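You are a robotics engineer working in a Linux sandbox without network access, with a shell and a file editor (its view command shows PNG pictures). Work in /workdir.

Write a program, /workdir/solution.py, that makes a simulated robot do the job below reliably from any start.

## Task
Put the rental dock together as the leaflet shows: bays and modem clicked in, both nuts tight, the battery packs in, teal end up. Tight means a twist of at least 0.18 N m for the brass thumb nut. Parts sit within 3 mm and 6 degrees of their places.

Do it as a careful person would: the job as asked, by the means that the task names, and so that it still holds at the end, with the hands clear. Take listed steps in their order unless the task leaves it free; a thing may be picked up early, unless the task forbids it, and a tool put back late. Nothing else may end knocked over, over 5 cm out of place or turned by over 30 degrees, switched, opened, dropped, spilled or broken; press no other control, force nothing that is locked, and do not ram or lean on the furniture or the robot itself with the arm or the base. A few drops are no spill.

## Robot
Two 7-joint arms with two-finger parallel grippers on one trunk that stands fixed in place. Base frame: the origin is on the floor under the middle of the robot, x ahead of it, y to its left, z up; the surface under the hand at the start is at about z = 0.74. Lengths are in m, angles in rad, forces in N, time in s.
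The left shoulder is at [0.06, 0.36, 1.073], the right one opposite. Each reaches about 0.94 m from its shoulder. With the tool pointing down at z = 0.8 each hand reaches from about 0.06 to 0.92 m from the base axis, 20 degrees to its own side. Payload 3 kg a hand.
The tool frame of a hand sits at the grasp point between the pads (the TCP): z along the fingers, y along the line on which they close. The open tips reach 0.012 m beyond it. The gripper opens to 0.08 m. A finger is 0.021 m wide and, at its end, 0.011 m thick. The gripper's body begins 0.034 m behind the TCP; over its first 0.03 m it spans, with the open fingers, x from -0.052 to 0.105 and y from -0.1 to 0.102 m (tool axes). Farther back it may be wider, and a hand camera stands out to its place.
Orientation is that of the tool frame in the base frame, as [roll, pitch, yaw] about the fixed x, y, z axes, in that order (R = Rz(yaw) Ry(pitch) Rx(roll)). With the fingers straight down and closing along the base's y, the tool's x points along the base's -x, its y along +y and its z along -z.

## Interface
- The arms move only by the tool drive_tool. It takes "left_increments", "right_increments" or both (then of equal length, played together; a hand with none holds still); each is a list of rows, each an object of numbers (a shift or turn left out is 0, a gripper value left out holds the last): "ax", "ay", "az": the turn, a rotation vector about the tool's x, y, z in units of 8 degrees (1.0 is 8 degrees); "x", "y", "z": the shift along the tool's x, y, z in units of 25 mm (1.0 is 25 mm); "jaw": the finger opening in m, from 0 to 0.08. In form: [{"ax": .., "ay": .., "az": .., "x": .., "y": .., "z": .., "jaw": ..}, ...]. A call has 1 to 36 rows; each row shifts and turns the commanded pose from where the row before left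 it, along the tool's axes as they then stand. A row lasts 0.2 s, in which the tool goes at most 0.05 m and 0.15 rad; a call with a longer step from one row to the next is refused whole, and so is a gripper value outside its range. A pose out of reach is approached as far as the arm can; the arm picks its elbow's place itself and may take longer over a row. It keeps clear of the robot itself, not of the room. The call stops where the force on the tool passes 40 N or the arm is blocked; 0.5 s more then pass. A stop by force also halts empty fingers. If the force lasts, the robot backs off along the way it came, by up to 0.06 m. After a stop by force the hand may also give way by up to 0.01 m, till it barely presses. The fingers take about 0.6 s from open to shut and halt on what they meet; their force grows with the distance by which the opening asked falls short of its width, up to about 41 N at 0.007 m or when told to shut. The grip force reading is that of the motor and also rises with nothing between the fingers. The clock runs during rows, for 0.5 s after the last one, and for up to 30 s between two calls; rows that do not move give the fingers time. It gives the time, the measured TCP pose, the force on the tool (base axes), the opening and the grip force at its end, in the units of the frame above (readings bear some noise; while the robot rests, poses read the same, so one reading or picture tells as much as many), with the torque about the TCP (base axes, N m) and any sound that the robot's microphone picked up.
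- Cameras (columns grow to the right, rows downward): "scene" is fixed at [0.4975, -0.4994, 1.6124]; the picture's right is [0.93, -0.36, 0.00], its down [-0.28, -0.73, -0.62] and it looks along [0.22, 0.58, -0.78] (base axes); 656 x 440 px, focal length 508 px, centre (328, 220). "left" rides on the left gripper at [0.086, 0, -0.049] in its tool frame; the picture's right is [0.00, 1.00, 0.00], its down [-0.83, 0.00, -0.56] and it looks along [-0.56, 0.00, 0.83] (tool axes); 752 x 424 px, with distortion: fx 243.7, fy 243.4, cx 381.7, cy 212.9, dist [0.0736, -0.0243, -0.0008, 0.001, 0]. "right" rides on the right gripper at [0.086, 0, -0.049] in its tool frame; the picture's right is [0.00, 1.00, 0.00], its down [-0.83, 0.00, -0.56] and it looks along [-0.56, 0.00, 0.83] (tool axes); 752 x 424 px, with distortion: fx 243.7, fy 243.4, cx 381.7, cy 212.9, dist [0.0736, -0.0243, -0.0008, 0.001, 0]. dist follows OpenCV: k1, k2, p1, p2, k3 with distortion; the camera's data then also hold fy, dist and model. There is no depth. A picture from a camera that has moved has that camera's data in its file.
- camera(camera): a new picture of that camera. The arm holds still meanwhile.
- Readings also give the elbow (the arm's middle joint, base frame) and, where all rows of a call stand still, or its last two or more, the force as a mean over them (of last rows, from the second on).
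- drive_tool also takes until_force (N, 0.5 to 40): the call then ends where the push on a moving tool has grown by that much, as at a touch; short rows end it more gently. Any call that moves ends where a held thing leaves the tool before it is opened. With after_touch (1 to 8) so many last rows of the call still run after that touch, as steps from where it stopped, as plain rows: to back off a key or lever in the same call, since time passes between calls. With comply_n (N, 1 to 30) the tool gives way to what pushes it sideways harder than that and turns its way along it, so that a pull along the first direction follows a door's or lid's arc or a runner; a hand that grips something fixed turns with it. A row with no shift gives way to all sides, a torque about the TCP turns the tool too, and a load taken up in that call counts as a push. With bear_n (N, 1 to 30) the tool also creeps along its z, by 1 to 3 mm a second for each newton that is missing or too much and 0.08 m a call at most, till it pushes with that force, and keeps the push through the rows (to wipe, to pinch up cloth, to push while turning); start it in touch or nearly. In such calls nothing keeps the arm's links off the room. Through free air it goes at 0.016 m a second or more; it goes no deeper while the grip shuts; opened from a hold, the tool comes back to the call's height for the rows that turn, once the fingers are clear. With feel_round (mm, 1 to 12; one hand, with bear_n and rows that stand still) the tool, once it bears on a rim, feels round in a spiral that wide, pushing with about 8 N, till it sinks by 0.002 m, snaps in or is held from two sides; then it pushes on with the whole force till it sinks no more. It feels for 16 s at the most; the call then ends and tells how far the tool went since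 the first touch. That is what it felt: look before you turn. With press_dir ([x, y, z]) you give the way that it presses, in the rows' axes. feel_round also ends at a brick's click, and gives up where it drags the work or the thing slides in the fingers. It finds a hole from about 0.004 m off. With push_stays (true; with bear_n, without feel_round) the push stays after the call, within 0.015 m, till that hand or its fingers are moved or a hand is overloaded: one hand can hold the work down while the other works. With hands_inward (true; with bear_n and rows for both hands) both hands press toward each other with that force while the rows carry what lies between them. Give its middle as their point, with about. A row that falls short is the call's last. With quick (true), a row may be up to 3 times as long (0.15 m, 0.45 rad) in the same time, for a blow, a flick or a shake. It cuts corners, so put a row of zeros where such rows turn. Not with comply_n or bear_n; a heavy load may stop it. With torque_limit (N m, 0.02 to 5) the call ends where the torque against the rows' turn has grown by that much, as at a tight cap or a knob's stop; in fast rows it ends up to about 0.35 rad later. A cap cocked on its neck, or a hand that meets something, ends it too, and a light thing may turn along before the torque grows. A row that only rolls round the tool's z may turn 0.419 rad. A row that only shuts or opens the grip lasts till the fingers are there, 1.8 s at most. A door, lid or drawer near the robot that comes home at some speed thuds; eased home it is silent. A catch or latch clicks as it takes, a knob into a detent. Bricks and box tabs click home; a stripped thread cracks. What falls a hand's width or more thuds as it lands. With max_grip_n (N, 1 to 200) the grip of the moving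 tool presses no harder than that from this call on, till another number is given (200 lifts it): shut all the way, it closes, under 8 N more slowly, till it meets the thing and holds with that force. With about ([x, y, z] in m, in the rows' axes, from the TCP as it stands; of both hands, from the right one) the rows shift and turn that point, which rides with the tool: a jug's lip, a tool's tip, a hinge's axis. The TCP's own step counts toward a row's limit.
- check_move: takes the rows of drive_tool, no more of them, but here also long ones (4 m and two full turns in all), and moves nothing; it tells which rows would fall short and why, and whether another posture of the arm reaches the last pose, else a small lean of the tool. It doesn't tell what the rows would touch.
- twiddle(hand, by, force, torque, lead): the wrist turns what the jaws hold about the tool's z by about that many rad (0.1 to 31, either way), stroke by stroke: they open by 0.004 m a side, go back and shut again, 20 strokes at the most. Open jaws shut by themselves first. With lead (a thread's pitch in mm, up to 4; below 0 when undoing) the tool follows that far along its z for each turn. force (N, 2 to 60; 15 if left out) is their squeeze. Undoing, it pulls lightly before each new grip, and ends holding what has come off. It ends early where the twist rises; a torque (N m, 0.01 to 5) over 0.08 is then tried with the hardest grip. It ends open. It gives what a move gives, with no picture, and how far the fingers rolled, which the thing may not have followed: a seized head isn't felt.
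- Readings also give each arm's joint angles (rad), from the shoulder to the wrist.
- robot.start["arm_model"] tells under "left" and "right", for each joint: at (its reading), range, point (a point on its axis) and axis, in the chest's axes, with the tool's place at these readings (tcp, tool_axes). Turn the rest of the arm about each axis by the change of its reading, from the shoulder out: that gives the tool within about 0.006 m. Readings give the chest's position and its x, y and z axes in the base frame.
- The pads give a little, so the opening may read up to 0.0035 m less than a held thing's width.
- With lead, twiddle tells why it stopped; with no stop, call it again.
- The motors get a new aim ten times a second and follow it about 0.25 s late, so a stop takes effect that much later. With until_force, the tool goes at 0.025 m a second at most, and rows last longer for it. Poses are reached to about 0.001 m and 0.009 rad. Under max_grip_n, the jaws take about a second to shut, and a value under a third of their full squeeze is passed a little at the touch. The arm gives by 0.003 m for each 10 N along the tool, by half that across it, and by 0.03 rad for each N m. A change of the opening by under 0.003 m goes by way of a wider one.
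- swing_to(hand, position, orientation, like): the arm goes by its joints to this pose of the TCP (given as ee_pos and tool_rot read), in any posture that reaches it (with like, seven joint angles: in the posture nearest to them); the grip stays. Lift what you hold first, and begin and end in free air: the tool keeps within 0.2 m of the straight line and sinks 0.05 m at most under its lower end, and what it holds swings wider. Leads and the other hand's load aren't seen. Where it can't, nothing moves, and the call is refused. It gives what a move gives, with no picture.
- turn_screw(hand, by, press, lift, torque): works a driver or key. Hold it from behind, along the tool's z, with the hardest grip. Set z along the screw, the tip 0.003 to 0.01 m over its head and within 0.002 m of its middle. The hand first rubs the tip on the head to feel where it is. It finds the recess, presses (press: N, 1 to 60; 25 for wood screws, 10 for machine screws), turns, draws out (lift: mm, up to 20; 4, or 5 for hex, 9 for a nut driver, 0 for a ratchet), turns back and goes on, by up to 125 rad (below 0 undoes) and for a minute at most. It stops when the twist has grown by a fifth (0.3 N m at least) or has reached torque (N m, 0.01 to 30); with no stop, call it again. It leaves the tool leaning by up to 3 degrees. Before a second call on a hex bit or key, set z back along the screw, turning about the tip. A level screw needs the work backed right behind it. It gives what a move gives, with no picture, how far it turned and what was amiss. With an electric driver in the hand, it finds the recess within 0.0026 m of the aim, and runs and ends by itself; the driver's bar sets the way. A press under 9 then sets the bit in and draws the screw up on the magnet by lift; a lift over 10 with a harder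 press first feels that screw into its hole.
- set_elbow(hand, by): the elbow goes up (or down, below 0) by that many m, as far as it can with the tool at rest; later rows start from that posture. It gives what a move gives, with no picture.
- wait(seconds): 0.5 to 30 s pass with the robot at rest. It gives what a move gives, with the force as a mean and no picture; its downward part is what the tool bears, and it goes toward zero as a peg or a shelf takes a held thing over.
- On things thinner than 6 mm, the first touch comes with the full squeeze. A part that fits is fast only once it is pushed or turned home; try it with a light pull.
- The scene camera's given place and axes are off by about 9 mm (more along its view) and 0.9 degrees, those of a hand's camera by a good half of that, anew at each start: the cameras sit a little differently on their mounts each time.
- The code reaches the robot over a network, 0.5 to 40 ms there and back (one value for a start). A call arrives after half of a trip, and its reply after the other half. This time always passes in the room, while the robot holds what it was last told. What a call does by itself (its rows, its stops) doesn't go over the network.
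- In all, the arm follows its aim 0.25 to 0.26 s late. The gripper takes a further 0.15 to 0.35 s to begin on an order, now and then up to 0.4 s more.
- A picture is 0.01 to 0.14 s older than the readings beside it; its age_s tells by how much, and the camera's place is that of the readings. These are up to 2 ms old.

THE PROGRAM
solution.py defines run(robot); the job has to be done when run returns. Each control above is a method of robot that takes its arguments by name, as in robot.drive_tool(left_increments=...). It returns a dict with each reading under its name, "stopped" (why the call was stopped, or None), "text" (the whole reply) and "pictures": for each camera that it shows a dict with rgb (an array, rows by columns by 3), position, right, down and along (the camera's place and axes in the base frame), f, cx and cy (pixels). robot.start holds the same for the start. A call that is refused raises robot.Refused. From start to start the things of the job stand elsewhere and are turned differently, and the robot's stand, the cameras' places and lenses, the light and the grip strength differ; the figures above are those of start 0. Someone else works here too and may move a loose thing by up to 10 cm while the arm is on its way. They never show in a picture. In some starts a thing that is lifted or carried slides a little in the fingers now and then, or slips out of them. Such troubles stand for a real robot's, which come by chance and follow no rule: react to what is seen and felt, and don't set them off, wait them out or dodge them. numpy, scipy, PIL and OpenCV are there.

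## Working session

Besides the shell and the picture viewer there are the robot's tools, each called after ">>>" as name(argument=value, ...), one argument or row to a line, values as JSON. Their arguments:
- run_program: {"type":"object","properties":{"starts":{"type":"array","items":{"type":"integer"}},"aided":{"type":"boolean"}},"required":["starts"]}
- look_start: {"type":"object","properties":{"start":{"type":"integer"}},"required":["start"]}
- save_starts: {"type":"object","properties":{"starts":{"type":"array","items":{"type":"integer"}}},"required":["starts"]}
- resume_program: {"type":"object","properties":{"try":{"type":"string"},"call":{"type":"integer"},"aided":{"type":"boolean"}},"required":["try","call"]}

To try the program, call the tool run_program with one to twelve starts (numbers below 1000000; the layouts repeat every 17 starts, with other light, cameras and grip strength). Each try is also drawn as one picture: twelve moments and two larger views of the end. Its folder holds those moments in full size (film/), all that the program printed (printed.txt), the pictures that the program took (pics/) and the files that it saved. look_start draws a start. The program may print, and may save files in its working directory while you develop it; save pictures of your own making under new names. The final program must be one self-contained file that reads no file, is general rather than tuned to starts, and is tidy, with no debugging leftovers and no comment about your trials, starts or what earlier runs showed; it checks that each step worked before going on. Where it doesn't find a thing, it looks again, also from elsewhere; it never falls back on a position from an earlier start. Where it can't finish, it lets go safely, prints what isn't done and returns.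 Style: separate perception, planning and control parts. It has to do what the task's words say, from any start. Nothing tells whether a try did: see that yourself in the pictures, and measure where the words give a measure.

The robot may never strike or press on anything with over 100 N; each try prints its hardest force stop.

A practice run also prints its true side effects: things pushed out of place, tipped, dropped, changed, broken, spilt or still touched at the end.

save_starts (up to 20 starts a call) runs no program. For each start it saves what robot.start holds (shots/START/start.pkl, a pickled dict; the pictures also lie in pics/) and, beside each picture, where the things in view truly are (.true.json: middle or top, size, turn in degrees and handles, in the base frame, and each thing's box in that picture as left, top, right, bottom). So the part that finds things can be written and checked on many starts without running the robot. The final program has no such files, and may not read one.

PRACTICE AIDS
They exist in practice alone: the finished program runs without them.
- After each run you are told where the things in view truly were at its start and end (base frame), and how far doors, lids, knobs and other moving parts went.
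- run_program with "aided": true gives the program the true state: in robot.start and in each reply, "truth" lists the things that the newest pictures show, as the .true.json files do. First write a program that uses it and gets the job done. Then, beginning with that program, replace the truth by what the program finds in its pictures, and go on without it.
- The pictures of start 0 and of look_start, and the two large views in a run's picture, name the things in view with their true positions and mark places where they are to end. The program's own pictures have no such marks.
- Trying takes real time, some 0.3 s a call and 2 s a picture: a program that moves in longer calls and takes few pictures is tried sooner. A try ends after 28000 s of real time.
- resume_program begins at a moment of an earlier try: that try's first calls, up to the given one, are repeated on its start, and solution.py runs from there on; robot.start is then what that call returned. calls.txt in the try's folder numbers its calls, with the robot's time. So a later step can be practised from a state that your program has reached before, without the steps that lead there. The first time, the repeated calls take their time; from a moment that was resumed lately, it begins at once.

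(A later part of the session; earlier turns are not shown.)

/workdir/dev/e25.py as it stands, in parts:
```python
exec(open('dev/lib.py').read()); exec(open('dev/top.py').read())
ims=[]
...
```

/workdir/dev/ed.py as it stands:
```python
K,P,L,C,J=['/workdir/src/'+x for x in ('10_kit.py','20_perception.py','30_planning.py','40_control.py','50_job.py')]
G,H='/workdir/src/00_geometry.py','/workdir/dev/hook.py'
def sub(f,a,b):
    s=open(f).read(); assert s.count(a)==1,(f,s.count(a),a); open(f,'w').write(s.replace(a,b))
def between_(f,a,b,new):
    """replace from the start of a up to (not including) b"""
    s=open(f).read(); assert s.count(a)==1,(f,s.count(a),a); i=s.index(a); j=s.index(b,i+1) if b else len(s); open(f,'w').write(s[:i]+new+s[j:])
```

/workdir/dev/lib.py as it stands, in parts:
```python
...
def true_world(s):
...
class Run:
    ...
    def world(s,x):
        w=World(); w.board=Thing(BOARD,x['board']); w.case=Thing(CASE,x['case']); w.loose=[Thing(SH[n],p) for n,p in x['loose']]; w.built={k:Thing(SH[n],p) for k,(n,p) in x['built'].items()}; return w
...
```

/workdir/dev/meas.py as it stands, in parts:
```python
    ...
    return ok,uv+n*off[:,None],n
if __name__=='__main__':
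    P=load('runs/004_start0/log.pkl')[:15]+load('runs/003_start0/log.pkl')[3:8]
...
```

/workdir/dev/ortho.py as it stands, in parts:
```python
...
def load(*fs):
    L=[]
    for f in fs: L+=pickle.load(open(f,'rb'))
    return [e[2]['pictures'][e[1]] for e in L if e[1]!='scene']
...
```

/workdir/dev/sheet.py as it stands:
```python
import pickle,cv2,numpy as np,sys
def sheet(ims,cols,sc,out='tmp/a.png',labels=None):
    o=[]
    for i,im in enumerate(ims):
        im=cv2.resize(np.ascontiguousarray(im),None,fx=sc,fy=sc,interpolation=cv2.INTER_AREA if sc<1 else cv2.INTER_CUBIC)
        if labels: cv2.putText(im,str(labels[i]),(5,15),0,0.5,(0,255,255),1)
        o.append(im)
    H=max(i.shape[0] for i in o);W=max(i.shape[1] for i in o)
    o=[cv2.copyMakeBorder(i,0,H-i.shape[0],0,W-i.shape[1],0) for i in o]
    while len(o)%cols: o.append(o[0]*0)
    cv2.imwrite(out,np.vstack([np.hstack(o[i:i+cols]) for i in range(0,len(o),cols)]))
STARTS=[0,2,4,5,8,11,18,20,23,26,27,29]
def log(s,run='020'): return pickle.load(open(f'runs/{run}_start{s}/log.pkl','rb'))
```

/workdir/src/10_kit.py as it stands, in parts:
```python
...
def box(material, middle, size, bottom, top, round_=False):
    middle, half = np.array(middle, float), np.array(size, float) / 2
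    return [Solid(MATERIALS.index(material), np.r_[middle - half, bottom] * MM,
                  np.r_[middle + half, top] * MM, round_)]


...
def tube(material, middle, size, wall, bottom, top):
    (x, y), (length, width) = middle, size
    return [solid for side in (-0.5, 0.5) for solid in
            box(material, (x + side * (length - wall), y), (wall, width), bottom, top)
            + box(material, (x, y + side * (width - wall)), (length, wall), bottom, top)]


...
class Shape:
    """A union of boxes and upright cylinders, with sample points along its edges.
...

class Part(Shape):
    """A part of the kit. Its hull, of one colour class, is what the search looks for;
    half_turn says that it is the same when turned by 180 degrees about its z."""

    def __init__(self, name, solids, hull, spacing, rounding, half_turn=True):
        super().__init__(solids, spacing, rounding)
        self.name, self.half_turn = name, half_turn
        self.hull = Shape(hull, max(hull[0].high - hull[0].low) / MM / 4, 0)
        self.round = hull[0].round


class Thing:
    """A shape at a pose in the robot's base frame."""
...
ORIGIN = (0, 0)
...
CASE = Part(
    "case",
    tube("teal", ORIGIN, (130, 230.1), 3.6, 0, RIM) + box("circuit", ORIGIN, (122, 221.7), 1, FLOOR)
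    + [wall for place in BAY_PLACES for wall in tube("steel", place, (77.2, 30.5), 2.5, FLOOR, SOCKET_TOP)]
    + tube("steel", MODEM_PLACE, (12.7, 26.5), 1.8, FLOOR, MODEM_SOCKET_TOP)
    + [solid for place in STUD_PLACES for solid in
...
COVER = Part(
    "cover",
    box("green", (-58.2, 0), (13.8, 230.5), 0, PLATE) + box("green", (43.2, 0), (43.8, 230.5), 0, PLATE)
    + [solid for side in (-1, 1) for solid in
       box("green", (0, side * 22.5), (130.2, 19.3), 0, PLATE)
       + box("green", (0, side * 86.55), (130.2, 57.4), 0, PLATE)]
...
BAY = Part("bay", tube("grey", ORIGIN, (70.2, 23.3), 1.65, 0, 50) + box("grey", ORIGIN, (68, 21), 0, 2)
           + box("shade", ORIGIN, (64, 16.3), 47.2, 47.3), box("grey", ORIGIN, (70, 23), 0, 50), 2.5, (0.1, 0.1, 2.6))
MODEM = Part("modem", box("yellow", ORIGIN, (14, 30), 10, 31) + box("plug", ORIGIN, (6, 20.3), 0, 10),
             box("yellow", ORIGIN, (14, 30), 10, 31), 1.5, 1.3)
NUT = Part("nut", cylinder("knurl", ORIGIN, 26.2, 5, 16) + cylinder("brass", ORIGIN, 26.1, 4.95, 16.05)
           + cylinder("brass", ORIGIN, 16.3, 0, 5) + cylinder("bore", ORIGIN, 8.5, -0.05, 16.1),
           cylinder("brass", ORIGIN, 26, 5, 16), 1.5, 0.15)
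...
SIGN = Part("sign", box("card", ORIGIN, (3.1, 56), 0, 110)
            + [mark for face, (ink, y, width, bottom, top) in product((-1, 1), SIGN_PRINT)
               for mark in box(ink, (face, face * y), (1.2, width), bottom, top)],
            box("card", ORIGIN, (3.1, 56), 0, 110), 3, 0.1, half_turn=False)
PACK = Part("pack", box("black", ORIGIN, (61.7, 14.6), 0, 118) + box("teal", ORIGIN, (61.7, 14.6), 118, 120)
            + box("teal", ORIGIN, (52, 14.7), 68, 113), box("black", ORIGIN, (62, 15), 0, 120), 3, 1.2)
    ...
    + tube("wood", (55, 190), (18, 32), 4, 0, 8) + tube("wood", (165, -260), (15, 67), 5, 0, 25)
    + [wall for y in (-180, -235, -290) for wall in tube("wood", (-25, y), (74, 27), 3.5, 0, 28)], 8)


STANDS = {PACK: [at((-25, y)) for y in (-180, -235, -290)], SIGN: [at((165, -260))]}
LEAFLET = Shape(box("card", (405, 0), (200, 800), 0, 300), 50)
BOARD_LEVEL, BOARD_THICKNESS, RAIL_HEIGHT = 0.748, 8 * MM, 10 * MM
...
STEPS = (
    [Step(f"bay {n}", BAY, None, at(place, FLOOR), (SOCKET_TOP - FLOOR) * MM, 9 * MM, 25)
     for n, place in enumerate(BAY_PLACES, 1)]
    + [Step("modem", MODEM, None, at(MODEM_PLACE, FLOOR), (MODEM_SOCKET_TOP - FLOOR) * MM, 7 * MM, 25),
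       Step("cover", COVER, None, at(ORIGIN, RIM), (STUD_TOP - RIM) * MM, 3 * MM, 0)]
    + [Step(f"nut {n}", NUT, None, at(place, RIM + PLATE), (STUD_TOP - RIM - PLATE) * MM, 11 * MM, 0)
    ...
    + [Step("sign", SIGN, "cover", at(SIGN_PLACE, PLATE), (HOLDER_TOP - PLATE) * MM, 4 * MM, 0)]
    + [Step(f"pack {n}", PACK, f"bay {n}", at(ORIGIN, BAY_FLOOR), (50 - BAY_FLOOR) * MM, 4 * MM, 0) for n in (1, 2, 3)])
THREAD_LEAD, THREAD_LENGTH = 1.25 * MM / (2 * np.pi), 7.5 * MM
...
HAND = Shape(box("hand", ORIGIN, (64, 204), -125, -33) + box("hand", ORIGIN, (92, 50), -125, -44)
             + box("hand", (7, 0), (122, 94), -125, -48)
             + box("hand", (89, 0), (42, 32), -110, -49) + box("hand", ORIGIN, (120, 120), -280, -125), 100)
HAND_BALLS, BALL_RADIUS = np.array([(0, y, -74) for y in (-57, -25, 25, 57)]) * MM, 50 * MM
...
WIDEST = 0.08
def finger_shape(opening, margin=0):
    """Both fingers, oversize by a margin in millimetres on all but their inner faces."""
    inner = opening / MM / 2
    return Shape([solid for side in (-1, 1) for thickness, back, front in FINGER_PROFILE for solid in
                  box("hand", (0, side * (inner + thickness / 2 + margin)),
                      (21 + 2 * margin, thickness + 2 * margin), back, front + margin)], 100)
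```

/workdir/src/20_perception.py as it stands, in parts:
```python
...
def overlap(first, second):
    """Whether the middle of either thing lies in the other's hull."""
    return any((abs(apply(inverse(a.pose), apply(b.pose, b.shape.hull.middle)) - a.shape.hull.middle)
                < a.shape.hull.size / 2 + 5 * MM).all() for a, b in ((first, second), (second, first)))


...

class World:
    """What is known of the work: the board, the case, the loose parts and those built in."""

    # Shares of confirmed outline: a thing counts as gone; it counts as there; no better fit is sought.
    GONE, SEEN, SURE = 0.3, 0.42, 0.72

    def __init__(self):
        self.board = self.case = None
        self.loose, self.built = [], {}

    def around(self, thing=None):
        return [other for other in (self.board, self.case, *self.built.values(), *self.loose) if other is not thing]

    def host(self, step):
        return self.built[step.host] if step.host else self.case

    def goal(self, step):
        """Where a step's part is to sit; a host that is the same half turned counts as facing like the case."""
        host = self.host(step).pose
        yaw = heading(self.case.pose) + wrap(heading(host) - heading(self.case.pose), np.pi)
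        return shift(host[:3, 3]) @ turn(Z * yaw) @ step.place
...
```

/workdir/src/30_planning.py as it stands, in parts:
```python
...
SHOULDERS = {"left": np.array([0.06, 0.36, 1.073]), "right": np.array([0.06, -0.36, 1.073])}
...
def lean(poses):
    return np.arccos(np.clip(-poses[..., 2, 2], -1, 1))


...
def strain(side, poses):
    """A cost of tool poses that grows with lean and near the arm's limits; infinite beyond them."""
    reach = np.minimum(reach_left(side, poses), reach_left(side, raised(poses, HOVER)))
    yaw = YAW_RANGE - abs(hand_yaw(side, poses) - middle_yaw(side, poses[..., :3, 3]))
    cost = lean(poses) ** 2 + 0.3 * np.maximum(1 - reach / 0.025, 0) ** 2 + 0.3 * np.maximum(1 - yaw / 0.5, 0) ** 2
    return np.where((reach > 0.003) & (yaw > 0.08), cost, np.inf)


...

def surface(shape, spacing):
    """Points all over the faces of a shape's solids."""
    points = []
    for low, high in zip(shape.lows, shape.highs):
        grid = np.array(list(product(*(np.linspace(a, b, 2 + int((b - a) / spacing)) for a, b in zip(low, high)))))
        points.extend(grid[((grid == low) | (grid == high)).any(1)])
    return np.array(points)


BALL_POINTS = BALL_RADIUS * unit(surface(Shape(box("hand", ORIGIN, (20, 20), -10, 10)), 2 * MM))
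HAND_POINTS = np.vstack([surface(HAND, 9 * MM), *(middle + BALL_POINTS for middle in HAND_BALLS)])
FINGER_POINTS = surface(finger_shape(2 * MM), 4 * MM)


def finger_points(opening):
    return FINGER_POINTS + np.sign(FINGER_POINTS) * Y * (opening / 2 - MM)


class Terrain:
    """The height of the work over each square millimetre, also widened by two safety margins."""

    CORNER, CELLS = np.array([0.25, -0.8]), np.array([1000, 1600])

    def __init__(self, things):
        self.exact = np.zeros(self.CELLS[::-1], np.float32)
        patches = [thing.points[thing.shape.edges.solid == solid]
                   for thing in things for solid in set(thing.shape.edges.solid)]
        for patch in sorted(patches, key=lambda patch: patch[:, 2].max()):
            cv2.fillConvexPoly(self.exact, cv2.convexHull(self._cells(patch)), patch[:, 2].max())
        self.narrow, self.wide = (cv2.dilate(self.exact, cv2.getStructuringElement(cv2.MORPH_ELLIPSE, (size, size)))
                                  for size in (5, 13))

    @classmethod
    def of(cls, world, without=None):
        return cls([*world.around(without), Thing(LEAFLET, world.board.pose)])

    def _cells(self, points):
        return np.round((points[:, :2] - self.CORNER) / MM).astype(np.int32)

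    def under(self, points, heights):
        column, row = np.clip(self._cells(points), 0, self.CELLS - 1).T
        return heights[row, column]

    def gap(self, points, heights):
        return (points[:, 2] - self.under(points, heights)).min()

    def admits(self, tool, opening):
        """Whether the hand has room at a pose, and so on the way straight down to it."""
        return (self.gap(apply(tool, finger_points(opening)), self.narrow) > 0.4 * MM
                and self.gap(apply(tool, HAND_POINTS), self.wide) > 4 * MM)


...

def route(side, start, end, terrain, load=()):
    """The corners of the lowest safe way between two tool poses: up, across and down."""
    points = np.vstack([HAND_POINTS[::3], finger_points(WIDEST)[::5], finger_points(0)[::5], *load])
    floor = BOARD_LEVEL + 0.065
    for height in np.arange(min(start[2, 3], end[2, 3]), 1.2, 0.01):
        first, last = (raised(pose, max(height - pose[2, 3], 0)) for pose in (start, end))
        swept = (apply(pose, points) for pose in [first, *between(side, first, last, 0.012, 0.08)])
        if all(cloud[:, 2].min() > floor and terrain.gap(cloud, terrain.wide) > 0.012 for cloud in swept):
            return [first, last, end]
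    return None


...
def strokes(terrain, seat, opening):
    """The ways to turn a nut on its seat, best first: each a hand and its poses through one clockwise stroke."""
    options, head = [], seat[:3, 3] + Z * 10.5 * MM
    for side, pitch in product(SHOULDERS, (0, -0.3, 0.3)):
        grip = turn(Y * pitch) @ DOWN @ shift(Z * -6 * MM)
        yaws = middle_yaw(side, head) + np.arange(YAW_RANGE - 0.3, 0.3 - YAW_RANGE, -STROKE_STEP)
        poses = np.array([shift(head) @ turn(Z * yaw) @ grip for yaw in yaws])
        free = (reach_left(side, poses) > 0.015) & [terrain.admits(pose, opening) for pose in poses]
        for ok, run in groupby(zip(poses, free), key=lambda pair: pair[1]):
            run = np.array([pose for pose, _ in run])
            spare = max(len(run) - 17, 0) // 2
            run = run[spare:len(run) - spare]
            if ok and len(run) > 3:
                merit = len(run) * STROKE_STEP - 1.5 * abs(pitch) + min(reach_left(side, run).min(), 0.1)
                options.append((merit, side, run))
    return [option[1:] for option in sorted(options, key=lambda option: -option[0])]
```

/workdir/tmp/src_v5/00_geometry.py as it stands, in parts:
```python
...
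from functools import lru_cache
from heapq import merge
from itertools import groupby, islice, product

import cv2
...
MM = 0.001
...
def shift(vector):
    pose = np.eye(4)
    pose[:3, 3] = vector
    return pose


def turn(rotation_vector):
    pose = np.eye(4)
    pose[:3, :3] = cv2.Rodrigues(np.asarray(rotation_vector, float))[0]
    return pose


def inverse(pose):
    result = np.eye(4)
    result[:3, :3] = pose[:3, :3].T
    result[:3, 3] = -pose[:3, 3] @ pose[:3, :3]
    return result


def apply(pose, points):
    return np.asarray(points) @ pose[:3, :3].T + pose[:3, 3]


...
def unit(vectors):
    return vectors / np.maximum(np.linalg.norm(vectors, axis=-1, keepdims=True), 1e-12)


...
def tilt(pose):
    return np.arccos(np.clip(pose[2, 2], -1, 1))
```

```bash
cd /workdir && rm -rf tmp/src_v6 && cp -r src tmp/src_v6 && cat > tmp/edit1.py <<'EOF'
exec(open('dev/ed.py').read())
sub(G,'''from heapq import merge
from itertools import groupby, islice, product
''','''from itertools import groupby, product
''')
# ---- kit
sub(K,'''class Part(Shape):
    """A part of the kit. Its hull, of one colour class, is what the search looks for;
    half_turn says that it is the same when turned by 180 degrees about its z."""

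    def __init__(self, name, solids, hull, spacing, rounding, half_turn=True):
        super().__init__(solids, spacing, rounding)
        self.name, self.half_turn = name, half_turn
''','''def surface(shape, spacing):
    """Points all over the faces of a shape's solids."""
    points = []
    for low, high, round_ in zip(shape.lows, shape.highs, shape.rounds):
        grid = np.array(list(product(*(np.linspace(a, b, 2 + int((b - a) / spacing)) for a, b in zip(low, high)))))
        grid = grid[((grid == low) | (grid == high)).any(1)]
        if round_:
            outward = (grid - (low + high) / 2) * (1, 1, 0)
            grid += unit(outward) * abs(outward).max(1, keepdims=True) - outward
        points.extend(grid)
    return np.array(points)


class Part(Shape):
    """A part of the kit. Its hull, of one colour class, is what the search looks for;
    half_turn says that it is the same when turned by 180 degrees about its z."""

    def __init__(self, name, solids, hull, spacing, rounding, half_turn=True):
        super().__init__(solids, spacing, rounding)
        self.name, self.half_turn = name, half_turn
        self.skin = surface(self, 1.5 * spacing * MM)
''')
sub(K,'''box("card", ORIGIN, (3.1, 56), 0, 110), 3, 0.1, half_turn=False)''','''box("card", ORIGIN, (3.1, 56), 0, 110), 3, 0.1)''')
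sub(K,'''4 * MM, 0) for n in (1, 2, 3)])''','''4 * MM, 0) for n in (2, 1, 3)])''')
sub(K,'''wall in tube("wood", (-25, y), (74, 27), 3.5, 0, 28)], 8)


STANDS''','''wall in tube("wood", (-25, y), (74, 27), 3.5, 0, 28)], 8)
STANDS''')
# ---- terrain goes to the world model
sub(P,'''class World:
''','''class Terrain:
    """The height of things over each square millimetre, also widened by two safety margins."""

    CORNER, CELLS = np.array([0.25, -0.8]), (1600, 1000)

    def __init__(self, things):
        self.exact = np.zeros(self.CELLS, np.float32)
        patches = [thing.points[thing.shape.edges.solid == solid]
                   for thing in things for solid in set(thing.shape.edges.solid)]
        for patch in sorted(patches, key=lambda patch: patch[:, 2].max()):
            cells = np.round(self._cells(patch)).astype(np.int32)
            cv2.fillConvexPoly(self.exact, cv2.convexHull(cells), patch[:, 2].max())
        self.narrow, self.wide = (cv2.dilate(self.exact, cv2.getStructuringElement(cv2.MORPH_ELLIPSE, (size, size)))
                                  for size in (5, 13))

    def _cells(self, points):
        return [((points[..., axis] - self.CORNER[axis]) / MM).astype(np.float32) for axis in (0, 1)]

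    def under(self, points, heights):
        return cv2.remap(heights, *np.atleast_2d(*self._cells(points)), cv2.INTER_NEAREST).reshape(points.shape[:-1])

    def gaps(self, points, heights):
        return points[..., 2] - self.under(points, heights)

    def bears(self, thing):
        """Whether a thing neither floats above the terrain nor is sunk into it."""
        points = apply(thing.pose, thing.shape.skin)
        return self.gaps(points, self.narrow).min() < 4 * MM and (self.gaps(points, self.exact) < -5 * MM).mean() < 0.1


class World:
'''.replace('cells = np.round(self._cells(patch)).astype(np.int32)','cells = np.round(np.column_stack(self._cells(patch))).astype(np.int32)'))
sub(P,'''    def host(self, step):
        return self.built[step.host] if step.host else self.case

    def goal(self, step):
        """Where a step's part is to sit; a host that is the same half turned counts as facing like the case."""
        host = self.host(step).pose
''','''    def terrain(self, without=None):
        return Terrain([*self.around(without), Thing(LEAFLET, self.board.pose)])

    def on_dock(self, thing):
        """Whether some of a thing lies over the case."""
        points = apply(inverse(self.case.pose), thing.points)
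        return (abs(points[:, :2]) < CASE.size[:2] / 2).all(1).any()

    def goal(self, step):
        """Where a step's part is to sit; a host that is the same half turned counts as facing like the case."""
        host = self.built.get(step.host, self.case).pose
''')
between_(L,'def surface(shape, spacing):','def route(side','''def hand_points():
    """Points all over the outside of the gripper's body."""
    ball = BALL_RADIUS * unit(surface(Shape(box("hand", ORIGIN, (20, 20), -10, 10)), 2 * MM))
    points = np.vstack([surface(HAND, 10 * MM), *(middle + ball for middle in HAND_BALLS)])
    in_ball = np.linalg.norm(points[:, None] - HAND_BALLS, axis=2).min(1) < BALL_RADIUS - 0.1 * MM
    return points[~(in_ball | within(HAND, points, -0.1 * MM))]


def within(shape, points, margin):
    """Which points lie in the boxes round a shape's solids."""
    inside = ((points > shape.low - margin) & (points < shape.high + margin)).all(-1)
    near = points[inside][:, None]
    inside[inside] = ((near > shape.lows - margin) & (near < shape.highs + margin)).all(2).any(1)
    return inside


HAND_POINTS = hand_points()
FINGER_POINTS = np.unique(abs(surface(finger_shape(0), 4 * MM)) * Y + surface(finger_shape(0), 4 * MM) * (X + Z), axis=0)


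def finger_points(opening):
    return np.vstack([(FINGER_POINTS + Y * opening / 2) * (1, side, 1) for side in (-1, 1)])


def keep_clear(poses, points, blocked, free):
    """Strikes from free the poses that carry any of the points to where they are blocked; few are tried first."""
    for subset in (points[::37], points):
        chosen = np.flatnonzero(free)
        for chunk in np.array_split(chosen, len(chosen) * len(subset) // 100000 + 1) if len(chosen) else ():
            placed = poses[chunk, :3, :3].astype(np.float32) @ subset.T.astype(np.float32)
            placed += poses[chunk, :3, 3:]
            free[chunk] = ~blocked(placed.transpose(0, 2, 1)).any(1)


def hand_fits(tools, openings, blocks_fingers, blocks_body=None):
    free = np.ones(len(tools), bool)
    for side in (-1, 1):
        fingers = tools.copy()
        fingers[:, :, 3] += side * tools[:, :, 1] * np.reshape(openings, (-1, 1)) / 2
        keep_clear(fingers, FINGER_POINTS * (1, side, 1), blocks_fingers, free)
    if blocks_body:
        keep_clear(tools, HAND_POINTS, blocks_body, free)
    return free


def has_room(terrain, tools, openings, body=True):
    """At which poses the hand is clear of the terrain, and so on the way straight down to them."""
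    return hand_fits(tools, openings, lambda points: terrain.gaps(points, terrain.narrow) < 0.4 * MM,
                     body and (lambda points: terrain.gaps(points, terrain.wide) < 4 * MM))


# Where a part can be held: the axis along which the fingers close, the point between
# their tips, the width there, and a cost that puts the better holds first.
HOLDS = {
    BAY: [(Y, (0, 0, 44), 23.4, 0), (Y, (22, 0, 42), 23.4, 0.6), (Y, (29, 0, 25), 23.4, 0.9), (Y, (0, 0, 6), 23.4, 0.9),
          (X, (0, 0, 44), 70.2, 0.5), (X, (0, 0, 33), 70.2, 0.6), (X, (0, 0, 12), 70.2, 0.9),
          (Z, (0, 3, 25), 50, 1), (Z, (26, 3, 25), 50, 1.1)],
    MODEM: [(axis, (0, 0, height), width, cost + extra) for axis, width, cost in ((Y, 30, 0), (X, 14, 0.1))
            for height, extra in ((25, 0), (20, 0.3), (15, 0.7))] + [(Z, (0, 0, 15.5), 31, 1)],
    NUT: [(Y, (0, 0, 10.5), 26, 0), (Y, (0, 0, 12.5), 26, 0.25), (Y, (0, 0, 8.5), 26, 0.5), (Z, (0, 0, 8), 16, 1)],
    COVER: [(Y, (48.1, 0, 18), 71, 0), (X, (48.1, 0, 18), 18, 1.2)]
    + [(Y, (x, y, 3.5), 19.3, cost) for x, cost in ((6, 0.3), (-12, 0.7)) for y in (-22.5, 22.5)],
    SIGN: [(Y, (0, 0, 101), 56, 0), (Y, (0, 0, 80), 56, 0.4), (Y, (0, 0, 50), 56, 0.8), (Y, (0, 0, 15), 56, 1),
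           (X, (0, 0, 101), 3.3, 0.3), (X, (0, 20, 100), 3.3, 0.7), (X, (0, 20, 55), 3.3, 1), (X, (0, 20, 10), 3.3, 1)],
    PACK: [(X, (0, 0, 110), 61.7, 0), (X, (0, 0, 90), 61.7, 0.4), (X, (0, 0, 60), 61.7, 0.6), (X, (0, 0, 25), 61.7, 1),
           (Y, (0, 0, 110), 14.6, 0.1), (Y, (22, 0, 105), 14.6, 0.7), (Y, (22, 0, 60), 14.6, 0.8),
           (Y, (0, 0, 10), 14.6, 1)],
}
# Where that point lies on the pads, as tool x and z, and a cost; the last ones are for the flat card.
BITES = [(0, 6, 0), (0, 3, 0.05), (0, 9.3, 0.15), (-6.5, 8.5, 0.5), (6.5, 8.5, 0.5),
         (0, 11.3, 1), (-9.8, 11.3, 1.5), (9.8, 11.3, 1.5)]
SEATING_LEAN = {BAY: 0.42, MODEM: 0.42, NUT: 1.25, COVER: 0.85, SIGN: 0.95, PACK: 0.95}
RESTING_LEAN, MOST_SLOPE = 1.25, 0.65
WIDE_GAP, NARROW_GAP = 4 * MM, 2 * MM  # between each open finger and the part
RELAY_COST = 1.0

# A grasp's pose is that of the tool in the part's frame.
Grasp = namedtuple("Grasp", "pose width cost")
Transfer = namedtuple("Transfer", "side thing grasp opening goal final")


def opening_for(width, gap):
    return np.minimum(width + 2 * gap, WIDEST)


@lru_cache(None)
def grasps_of(part):
    """All grasps round each hold in which the open hand is clear of the part, as arrays."""
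    grasps = []
    for (axis, anchor, width, cost), flip, pitch in product(HOLDS[part], (1, -1), np.arange(-31, 32) * 0.1):
        along = turn(axis * pitch)[:3, :3] @ (X if axis is Z else -Z)
        pose = shift(np.array(anchor) * MM)
        pose[:3, :3] = np.column_stack([np.cross(flip * axis, along), flip * axis, along])
        grasps += [Grasp(pose @ shift(np.array([-x, 0, -z]) * MM), width * MM, cost + extra)
                   for x, z, extra in BITES[:None if part is SIGN else 5]]
    poses, widths, costs = map(np.array, zip(*grasps))
    fit = hand_fits(poses, opening_for(widths, WIDE_GAP), lambda points: within(part, points, 1.5 * MM),
                    lambda points: within(part, points, 3 * MM))
    return Grasp(poses[fit], widths[fit], costs[fit])


def alike(part, pose):
    """The poses that are the same to a part as the one given."""
    count = 11 if part.round else 2 if part.half_turn else 1
    return np.array([pose @ turn(Z * 2 * np.pi * k / count) for k in range(count)])


def resembling(tools, poses):
    """How many of the poses each tool pose is near to."""
    return sum((abs(tools - pose)[..., :3, :] < (0.25, 0.25, 0.25, 0.02)).all((-1, -2)) for pose in poses)


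class Station:
    """A place of a part, with the cost of each grasp there: by hand, by pose alike and by grasp.

    Tool poses near the shunned ones cost more, and so does turning the sign's other face to the front."""

    def __init__(self, part, pose, terrain, grasps, shunned, most_lean=RESTING_LEAN):
        self.poses = alike(part, pose)
        tools = self.poses[:, None] @ grasps.pose
        usable = (lean(tools) < most_lean) & (abs(tools[..., 2, 1]) < MOST_SLOPE)
        widths = np.broadcast_to(grasps.width, usable.shape)
        usable[usable] = has_room(terrain, tools[usable], opening_for(widths[usable], NARROW_GAP))
        tools = tools[usable]
        tight = ~has_room(terrain, tools, opening_for(widths[usable], WIDE_GAP), body=False)
        self.costs = np.full((len(SHOULDERS), *usable.shape), np.inf, np.float32)
        self.costs[:, usable] = [strain(side, tools) + tools[:, 2, 1] ** 2 + 0.25 * tight + 3 * resembling(tools, shunned)
                                 for side in SHOULDERS]
        self.costs[:, 1:] += part is SIGN

    def pose_for(self, hand, grasp):
        return self.poses[self.costs[hand, :, grasp].argmin()]


def resting_places(world, thing, terrain):
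    """Poses in which a part can be put down: in a free stand, or on the roomiest spots of the board."""
    part, board = thing.shape, world.board
    places = [board.pose @ place for place in STANDS.get(part, ())]
    places = [place for place in places
              if not any(overlap(Thing(part, place), other) for other in world.loose if other is not thing)]
    bare, level = Terrain([board]), board.pose[2, 3]
    room = cv2.distanceTransform((terrain.exact < level + 0.015).astype(np.uint8), cv2.DIST_L2, 3) * MM
    spots = apply(board.pose, np.array(list(product(range(-80, 260, 20), range(-320, 321, 20), [0]))) * MM)
    for stance in STANCES[part]:
        stance = stance @ shift(-part.middle)
        outside = apply(stance, surface(part.hull, 6 * MM))
        quarters = [(outside[:, :2] * signs > 0.1 * outside[:, :2].max(0)).all(1) for signs in product((-1, 1), repeat=2)]
        for yaw in np.arange(1 if part.round and tilt(stance) < 0.1 else 8) * np.pi / 4:
            points = spots[:, None] + apply(turn(Z * yaw), outside)
            ground = bare.under(points, bare.exact)
            top = ground.max(1)
            steady = np.all([(ground[:, quarter].max(1) > top - MM) for quarter in quarters], 0)
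            free = terrain.under(points, terrain.wide).max(1) < top + MM
            low = (top > level - MM) & (top < level + MM + RAIL_HEIGHT * (part is COVER))
            merit = np.where(steady & free & low, np.minimum(terrain.under(points, room).min(1), 0.1)
                             - 0.2 * spots[:, 0], -np.inf)
            for _ in range(12 if part is COVER else 5):
                best = merit.argmax()
                if np.isfinite(merit[best]):
                    height = top[best] - apply(stance, part.corners)[:, 2].min()
                    places.append(shift(np.r_[spots[best, :2], height]) @ turn(Z * yaw) @ stance)
                merit[np.linalg.norm(spots - spots[best], axis=1) < (0.035 if part is COVER else 0.09)] = -np.inf
    return places


class Planner:
    """Finds the cheapest chains of transfers that bring a thing to a goal, or with none, to a resting place."""

    def __init__(self, world, thing, goal, shunned):
        self.world, self.thing, self.shunned = world, thing, shunned
        self.terrain, self.grasps = world.terrain(thing), grasps_of(thing.shape)
        self.start = self._station(thing.pose)
        self.goals = [] if goal is None else [self._station(goal, SEATING_LEAN[thing.shape])]
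        self.relays = []

    def _station(self, pose, *most_lean):
        return Station(self.thing.shape, pose, self.terrain, self.grasps, self.shunned, *most_lean)

    def allow_relays(self):
        if np.isfinite(self.start.costs).any():
            self.relays = [self._station(pose) for pose in resting_places(self.world, self.thing, self.terrain)]

    def options(self, hand_costs):
        """The first transfers of chains, as (cost of the chain, planner, station, hand, grasp)."""
        stations = self.goals + self.relays
        if not stations:
            return []
        costs = np.array([station.costs.min(1) for station in stations])
        onward = np.array([0.0] * len(self.goals) + [np.inf if self.goals else 0] * len(self.relays))
        for _ in range(3 * len(self.goals)):
            arrival = (costs + onward[:, None, None]).min(0) + self.grasps.cost
            onward[1:] = (costs[1:] + arrival).min((1, 2)) + RELAY_COST
        onward += [0.3 * np.linalg.norm((station.poses[0] - self.thing.pose)[:3, 3]) for station in stations]
        totals = costs + onward[:, None, None] + (self.start.costs.min(1) + self.grasps.cost + hand_costs[:, None])
        best = np.argsort(totals, axis=None)[:min(np.isfinite(totals).sum(), 3000)]
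        return [(totals[index], self, stations[index[0]], *index[1:])
                for index in zip(*np.unravel_index(best, totals.shape))]

    def transfer(self, station, hand, index):
        start, pose, width = self.start.pose_for(hand, index), self.grasps.pose[index], self.grasps.width[index]
        spin, tool = inverse(self.thing.pose) @ start, start @ pose
        wide = has_room(self.terrain, tool[None], opening_for(width, WIDE_GAP), body=False)[0]
        return Transfer(list(SHOULDERS)[hand], self.thing, Grasp(spin @ pose, width, self.grasps.cost[index]),
                        opening_for(width, WIDE_GAP if wide else NARROW_GAP),
                        station.pose_for(hand, index) @ inverse(spin), station in self.goals)


def plans(world, things, goal, hand_costs, shunned):
    """Transfers that bring one of the things toward a goal, best first; relays are weighed only where they may pay."""
    planners = [Planner(world, thing, goal, shunned) for thing in things]
    for most in (RELAY_COST + 0.6, np.inf):
        options = [option for planner in planners for option in planner.options(hand_costs) if option[0] < most]
        for _, planner, *choice in sorted(options, key=lambda option: option[0]):
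            yield planner.transfer(*choice)
        for planner in planners if np.isfinite(most) else ():
            planner.allow_relays()


def set_downs(world, side, thing, grasp, shunned):
    """Where a thing that is held in a grasp can be put down, best first."""
    terrain, hand = world.terrain(thing), list(SHOULDERS).index(side)
    only = Grasp(*(np.array([field]) for field in grasp))
    stations = [Station(thing.shape, pose, terrain, only, shunned) for pose in resting_places(world, thing, terrain)]
    stations = [station for station in stations if np.isfinite(station.costs[hand].min())]
    return [station.pose_for(hand, 0) for station in sorted(stations, key=lambda station: station.costs[hand].min())]


''')
sub(L,"terrain.gap(cloud, terrain.wide) > 0.012","terrain.gaps(cloud, terrain.wide).min() > 0.012")
sub(L,"[terrain.admits(pose, opening) for pose in poses]","has_room(terrain, poses, opening)")
sub(L,"HAND_POINTS[::3], finger_points","HAND_POINTS[::2], finger_points")
sub(K,'''STANDS = {PACK''','''UPRIGHT, ON_BACK, ON_SIDE = np.eye(4), turn(Y * np.pi / 2), turn(X * np.pi / 2)
STANCES = {BAY: [UPRIGHT, ON_SIDE], MODEM: [UPRIGHT, ON_BACK], NUT: [UPRIGHT, ON_BACK], COVER: [UPRIGHT],
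           SIGN: [ON_BACK], PACK: [ON_SIDE]}
STANDS = {PACK''')
EOF
python tmp/edit1.py && cat > dev/p1.py <<'EOF'
exec(open('dev/lib.py').read())
def solve(w,step,side='left',verbose=True,most=5):
    line=''
    for k in range(most):
        t0=time.time(); things=[t for t in w.loose if t.shape is step.part]
        if not things: return line+'|%s n/a'%step.name,side,False
        t=next(plans(w,things,w.goal(step),np.array([0.1*(h!=side) for h in SHOULDERS]),[]),None)
        if t is None: return line+'|%s NONE'%step.name,side,False
        side=t.side; pk,pl=t.thing.pose@t.grasp.pose,t.goal@t.grasp.pose
        line+='|%s %s w%.0f%s l%.1f/%.1f c%.1f'%(step.name[:3] if t.final else 'RELAY(%.2f %.2f t%.0f)'%(*t.goal[:2,3],np.degrees(tilt(t.goal))),side[0],t.grasp.width*1e3,'n' if t.opening<min(t.grasp.width+7e-3,0.079) else '',lean(pk),lean(pl),t.grasp.cost)
        if time.time()-t0>3: line+=' %.0fs'%(time.time()-t0)
        t.thing.pose=t.goal
        if t.final:
            w.loose.remove(t.thing); w.built[step.name]=t.thing
            return line,side,True
    return line+' LOOP',side,False
if __name__=='__main__':
    print(len(HAND_POINTS),len(FINGER_POINTS))
    for p in HOLDS:
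        t0=time.time(); print(p.name,len(grasps_of(p).pose),'%.1fs'%(time.time()-t0),end='; ')
    print()
    for s in [int(a) for a in sys.argv[1:]]:
        w=true_world(s); side='left'; line=''; t0=time.time()
        for step in STEPS:
            l,side,ok=solve(w,step,side); line+=l
        print(s,line.replace(' l0.0/0.0','').replace(' c0.0',''),'%.0fs'%(time.time()-t0))
EOF
python dev/p1.py 0 1 2 3 4 5
```

```text
2839 943
bay 3188 0.6s; modem 4410 0.6s; nut 2520 0.3s; cover 1146 1.0s; sign 4615 0.7s; pack 2482 0.5s; 
0 |bay l w23|bay l w23 c0.1|bay l w23 c0.1|RELAY(0.57 0.30 t0) l w14 l1.1/1.1 c0.2 12s|mod l w30|cov l w71 l0.4/0.4|nut l w26|nut l w26 l0.3/0.3|sig r w56|pac r w15 c0.1|pac r w62 l0.1/0.1|pac r w62 l0.1/0.1 19s
1 |bay l w23|bay l w23 c0.1|bay l w70 l0.2/0.2 c0.5|mod l w30|cov r w71|nut l w26 l0.1/0.1|nut l w26 l0.2/0.2|sig r w56|pac r w15 c0.1|pac r w62 l0.1/0.1|pac r w62 l0.1/0.1 6s
2 |bay l w23|bay l w23 c0.1|RELAY(0.82 0.19 t0) l w70 l0.5/0.5 c0.5 14s|bay l w23 l0.1/0.1 c0.1|RELAY(0.62 0.15 t0) l w14 c0.1 16s|mod l w30|cov r w71 l0.1/0.1|nut l w26 l0.1/0.1|nut l w26 l0.9/0.7 c0.1|sig r w56 l0.1/0.1|pac r w15 c0.1|pac r w62 l0.1/0.1|pac r w62 l0.1/0.1 37s
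3 |bay l w23|bay l w23 c0.1|RELAY(0.79 0.22 t0) l w70 l0.6/0.6 c0.5 14s|bay l w23 c0.1|mod l w30|cov r w71 l0.5/0.5|nut r w26|nut l w26|sig r w56|pac r w15 c0.1|pac r w62 l0.1/0.1|pac r w62 l0.1/0.1 23s
4 |bay l w23|bay l w23 c0.1|bay l w23 c0.1|mod l w30|RELAY(0.79 -0.09 t0) l w19 l0.4/0.4 c0.3 3s|cov r w71 l0.2/0.2|nut r w26|nut r w26|sig r w56|pac r w15 c0.1|pac r w62 l0.1/0.1|pac r w62 l0.1/0.1 12s
5 |bay l w23|bay l w23 c0.1|bay l w23 l0.4/0.4 c0.1|mod l w30|cover NONE|nut l w26 3s|nut l w26 l0.1/0.1|sig r w56 l0.1/0.1|pac r w62|pac r w62|pac r w62 14s
```

```bash
cd /workdir && cat > dev/e26.py <<'EOF'
__name__='x'; exec(open('dev/p1.py').read())
for s,k in ((3,2),(2,2),(2,3),(0,3)):
    w=true_world(s)
    for step in STEPS[:k]: solve(w,step)
    step=STEPS[k]
    if step.part is MODEM:
        for st in STEPS[:3]:
            if st.name not in w.built: solve(w,st)
    t=[t for t in w.loose if t.shape is step.part][0]
    print(s,step.name,vec(inverse(w.case.pose)@t.pose))
    p=Planner(w,t,w.goal(step),[]); g=p.grasps; T=t.pose@g.pose
    for width in np.unique(g.width):
        m=(g.width==width)&(lean(T)<0.45)&(abs(T[:,2,1])<0.5)&(g.cost<0.65)
        if not m.any(): continue
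        f=has_room(p.terrain,T[m],opening_for(width,NARROW_GAP),body=False); b=has_room(p.terrain,T[m],opening_for(width,NARROW_GAP))
        print('  w',width,m.sum(),'fingers',f.sum(),'all',b.sum(),'start',np.isfinite(p.start.costs[:,:,m]).any((0,1)).sum(),'goal',np.isfinite(p.goals[0].costs[:,:,m]).any((0,1)).sum())
w=true_world(5)
for step in STEPS[:4]: solve(w,step)
step=STEPS[4]; t=[t for t in w.loose if t.shape is COVER][0]; p=Planner(w,t,w.goal(step),[]); p.allow_relays()
ok=np.isfinite(p.start.costs.min(1)); print('start',ok.sum(1),np.unique(p.grasps.cost[ok.any(0)].round(2)))
for r in p.relays:
    c=np.isfinite(r.costs.min(1)); 
    if (c&ok).any(): print(vec(inverse(w.case.pose)@r.poses[0]),(c&ok).sum(),(c&np.isfinite(p.goals[0].costs.min(1))).sum())
print(len(p.relays),[tuple(vec(inverse(w.case.pose)@r.poses[0])[[0,1,2,5]].round()) for r in p.relays[:14]])
EOF
python dev/e26.py
```

```text
3 bay 3 [232. 216.   0.   0.   0.  53.]
  w 0.0234 108 fingers 108 all 0 start 0 goal 72
  w 0.0702 54 fingers 54 all 0 start 0 goal 16
2 bay 3 [197. 212.   0.   0.   0. 103.]
  w 0.0234 108 fingers 108 all 10 start 0 goal 72
  w 0.0702 54 fingers 54 all 27 start 0 goal 16
2 modem [-106.  130.    0.   -0.   -0. -109.]
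  w 0.014 144 fingers 144 all 99 start 144 goal 0
  w 0.03 144 fingers 26 all 0 start 0 goal 50
0 modem [-94. -88.   0.   0.   0. 120.]
  w 0.014 144 fingers 68 all 0 start 0 goal 0
  w 0.03 144 fingers 0 all 0 start 0 goal 74
start [ 0 31] [0.3  0.35 0.45 0.7  0.75 0.8  0.85 1.2 ]
[180. -40.  10.   0.   0.   0.] 7 0
[180.   0.  10.   0.   0.   0.] 17 0
[180.  40.  10.   0.   0.   0.] 3 0
34 [(np.float64(-80.0), np.float64(300.0), np.float64(0.0), np.float64(0.0)), (np.float64(-80.0), np.float64(260.0), np.float64(0.0), np.float64(0.0)), (np.float64(-40.0), np.float64(260.0), np.float64(0.0), np.float64(0.0)), (np.float64(-40.0), np.float64(300.0), np.float64(0.0), np.float64(0.0)), (np.float64(180.0), np.float64(-40.0), np.float64(10.0), np.float64(0.0)), (np.float64(180.0), np.float64(0.0), np.float64(10.0), np.float64(0.0)), (np.float64(180.0), np.float64(40.0), np.float64(10.0), np.float64(0.0)), (np.float64(140.0), np.float64(-40.0), np.float64(10.0), np.float64(0.0)), (np.float64(140.0), np.float64(0.0), np.float64(10.0), np.float64(0.0)), (np.float64(140.0), np.float64(40.0), np.float64(10.0), np.float64(0.0)), (np.float64(140.0), np.float64(220.0), np.float64(0.0), np.float64(0.0)), (np.float64(220.0), np.float64(220.0), np.float64(0.0), np.float64(0.0)), (np.float64(-80.0), np.float64(300.0), np.float64(0.0), np.float64(45.0)), (np.float64(-80.0), np.float64(260.0), np.float64(0.0), np.float64(45.0))]
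```

```bash
cd /workdir && cat > tmp/edit2.py <<'EOF'
exec(open('dev/ed.py').read())
between_(L,'def hand_points():','def finger_points','''def within(shape, points, margin):
    """Which points lie in the boxes round a shape's solids."""
    inside = ((points > shape.low - margin) & (points < shape.high + margin)).all(-1)
    near = points[inside][:, None]
    inside[inside] = ((near > shape.lows - margin) & (near < shape.highs + margin)).all(2).any(1)
    return inside


def leading_points(shape, spacing, balls=()):
    """Points on the front and the sides of a piece of the gripper."""
    ball = BALL_RADIUS * unit(surface(Shape(box("hand", ORIGIN, (20, 20), -10, 10)), 2 * MM))
    points = np.vstack([surface(shape, spacing), *(middle + ball for middle in balls)])
    buried = within(shape, points + Z * 0.2 * MM, -0.1 * MM)
    for middle in balls:
        buried |= np.linalg.norm(points - middle, axis=1) < BALL_RADIUS - 0.1 * MM
    return points[~buried]


HAND_POINTS = leading_points(HAND, 10 * MM, HAND_BALLS)
FINGER_POINTS = np.array([point - Y * MM for point in leading_points(finger_shape(2 * MM), 5 * MM) if point[1] > 0])


''')
sub(L,'''            merit = np.where(steady & free & low, np.minimum(terrain.under(points, room).min(1), 0.1)
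                             - 0.2 * spots[:, 0], -np.inf)
            for _ in range(12 if part is COVER else 5):''','''            merit = np.minimum(terrain.under(points, room).min(1), 0.1) - 0.2 * spots[:, 0]
            merit = np.where(steady & free & low, merit - bulky * np.linalg.norm(spots - thing.middle, axis=1), -np.inf)
            for _ in range(20 if bulky else 5):''')
sub(L,"< (0.035 if part is COVER else 0.09)]","< (0.01 if bulky else 0.09)]")
sub(L,"RAIL_HEIGHT * (part is COVER))\n","RAIL_HEIGHT * bulky)\n")
sub(L,"    bare, level = Terrain([board]), board.pose[2, 3]\n","    bare, level, bulky = Terrain([board]), board.pose[2, 3], part is COVER\n")
EOF
python tmp/edit2.py; python dev/p1.py 5 6 7 8 9 10 > tmp/o1.txt & python dev/p1.py 11 12 13 14 15 16 | tail -n +3; wait; cat tmp/o1.txt; python - <<'EOF'
import cv2,numpy as np
ims=[cv2.imread(f'/workdir/shots/{s}/pics/000_scene.png')[:330,200:] for s in (1,2,3,5,8,12)]
cv2.imwrite('/workdir/tmp/a.png',np.vstack([np.hstack(ims[:3]),np.hstack(ims[3:])]))
EOF
```

```text
11 |bay l w23|bay l w23 c0.1|bay l w23 c0.1|mod l w30|cov l w71 l0.1/0.1|nut l w26|nut l w26 l0.5/0.4|sig r w56|pac r w15 c0.1|pac r w62 l0.1/0.1|pac r w62 l0.1/0.1 5s
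12 |bay l w23|bay l w23 c0.1|bay l w23 c0.1|RELAY(0.66 0.14 t0) l w14 l0.2/0.2 c0.1 10s|mod l w30|RELAY(0.84 0.22 t0) l w71 l0.4/0.4 4s|cov l w71 l0.1/0.1|nut l w26|nut l w26 l0.1/0.1|sig r w56 l0.1/0.1|pac r w15 c0.1|pac r w62 l0.1/0.1|pac r w62 l0.1/0.1 19s
13 |bay l w23|bay l w23 c0.1|bay l w23 c0.1|mod l w30|cov r w71 l0.5/0.5|nut r w26 l0.2/0.2|nut l w26|sig r w56|pac r w15 c0.1|pac r w62 l0.1/0.1|pac r w62 l0.1/0.1 6s
14 |bay l w23|bay l w23 c0.1|bay l w23 c0.1|mod l w30|RELAY(0.81 -0.04 t0) r w19 l0.5/0.5 c0.3|cov r w71 l0.4/0.4|nut r w26|nut l w26 l0.1/0.1|sig r w56|pac r w15 c0.1|pac r w62 l0.1/0.1|pac r w62 l0.1/0.1 8s
15 |bay l w23|bay l w23 c0.1|bay l w23 c0.1|RELAY(0.57 0.09 t0) l w14 c0.1 8s|mod l w30|cov r w71 l0.1/0.1|nut r w26|nut l w26 l0.3/0.3|sig r w56|pac r w15 c0.1|pac r w62 l0.1/0.1|pac r w62 l0.1/0.1 13s
16 |bay l w23|bay l w23 c0.1|bay l w70 l0.1/0.1 c0.5|mod l w30 l0.3/0.3 c0.1|cov l w71 l0.2/0.2|nut l w26|nut l w26|sig r w56|pac r w15 c0.1|pac r w62 l0.1/0.1|pac r w62 l0.1/0.1 5s
2194 410
bay 3188 0.5s; modem 4410 0.5s; nut 2520 0.2s; cover 1146 0.7s; sign 4615 0.6s; pack 2482 0.5s; 
5 |bay l w23|bay l w23 c0.1|bay l w23 l0.4/0.4 c0.1|mod l w30|RELAY(0.86 -0.04 t0) r w19 l0.5/0.5 c0.3|RELAY(0.84 -0.04 t0) r w19 l0.4/0.4 c0.3|cov r w71 l0.7/0.7 c0.1|nut l w26|nut l w26 l0.1/0.1|sig r w56 l0.1/0.1|pac r w15 c0.1|pac r w62 l0.1/0.1|pac r w62 l0.1/0.1 12s
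6 |bay l w23|bay l w23 c0.1|bay l w23 c0.1|mod l w30|cov r w71 l0.1/0.1|nut l w26|nut l w26 l0.2/0.2|sig r w56|pac r w15 c0.1|pac r w62 l0.1/0.1|pac r w62 l0.1/0.1 5s
7 |bay l w23|bay l w23 c0.1|bay l w70 l0.1/0.1 c0.5|mod l w30 l0.1/0.1|cov l w71 l0.4/0.4|nut l w26|nut l w26|sig r w56|pac r w15 c0.1|pac r w62 l0.1/0.1|pac r w62 l0.1/0.1 6s
8 |bay l w23|bay l w23 c0.1|bay l w23 l0.1/0.1 c0.1|RELAY(0.57 0.06 t0) l w14 c0.1 10s|mod l w30|cov r w71 l0.4/0.4|nut r w26|nut r w26|sig r w56|pac r w15 c0.1|pac r w62 l0.1/0.1|pac r w62 l0.1/0.1 16s
9 |bay l w23|bay l w23 c0.1|bay l w23 l0.1/0.1 c0.1|mod l w30|cov r w71 l0.5/0.5|nut l w26|nut l w26|sig r w56|pac r w15 c0.1|pac r w62 l0.1/0.1|pac r w62 l0.1/0.1 5s
10 |bay l w23|bay l w23 c0.1|bay l w23 c0.1|mod l w30|cov l w71 l0.4/0.4|nut l w26|nut l w26 l0.4/0.4|sig r w56|pac r w15 c0.1|pac r w62 l0.1/0.1|pac r w62 l0.1/0.1 4s
```

View /workdir/tmp/a.png

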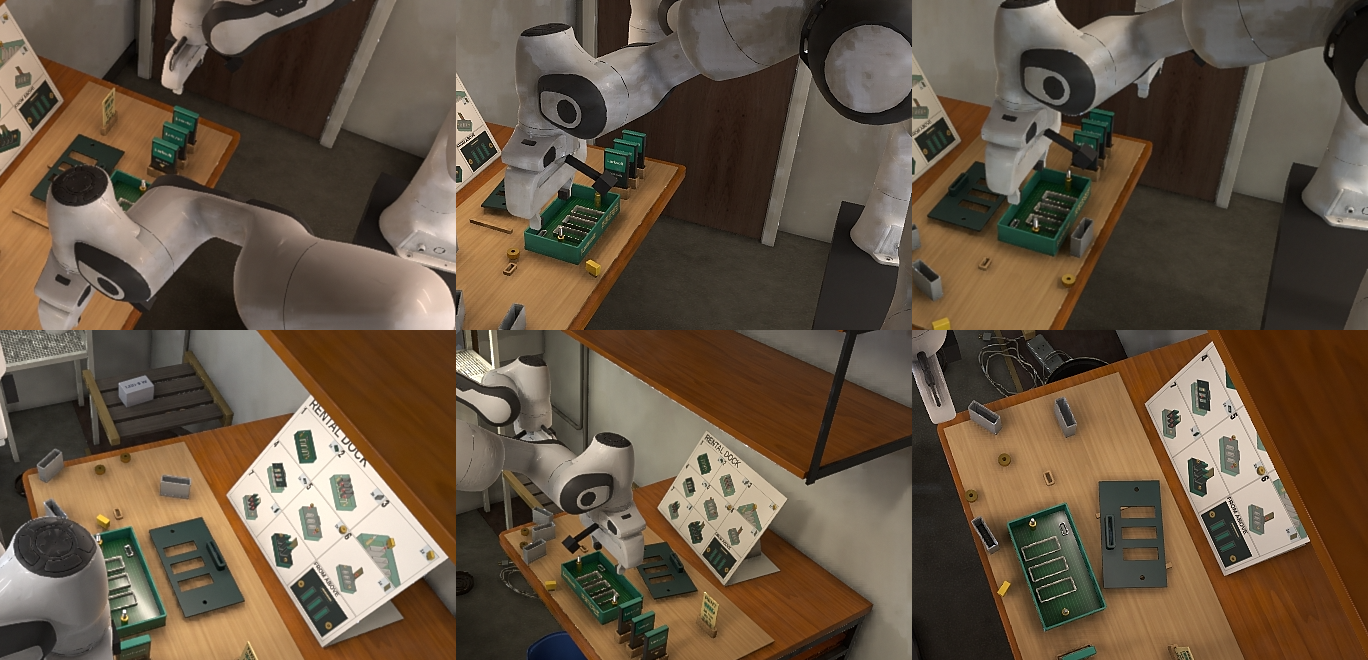

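```bash
cd /workdir && python - <<'EOF'
exec(open('dev/lib.py').read())
for s,pts in ((8,[(401,185),(469,255),(533,170),(446,102)]),(5,[(427,163),(520,318),(647,222),None]),(12,[(434,72),(514,246),(599,211),(502,13)])):
    c=json.load(open(f'shots/{s}/pics/000_scene.json')); w=true_world(s); o=np.array(c['position']); B=w.case.pose[:3,3]
    ray=lambda p: np.array(c['along'])+np.array(c['right'])*(p[0]-c['cx'])/c['f']+np.array(c['down'])*(p[1]-c['cy'])/c['f']
    b=[o+ray(p)*(0.742-o[2])/ray(p)[2] for p in pts[:2]]
    t=[o+ray(p)*(y[1]-o[1])/ray(p)[1] for p,y in zip(pts[2:],b[::-1]) if p]
    print(s,[((x-B)*1e3).round() for x in b+t])
EOF
```

```text
8 [array([335., 217.,  -6.]), array([ 305., -158.,   -6.]), array([ 484., -158.,  222.]), array([480., 217., 256.])]
5 [array([341., 197.,  -6.]), array([ 347., -237.,   -6.]), array([ 465., -237.,  273.])]
12 [array([319., 292.,  -6.]), array([ 326., -131.,   -6.]), array([ 389., -131.,  217.]), array([426., 292., 156.])]
```

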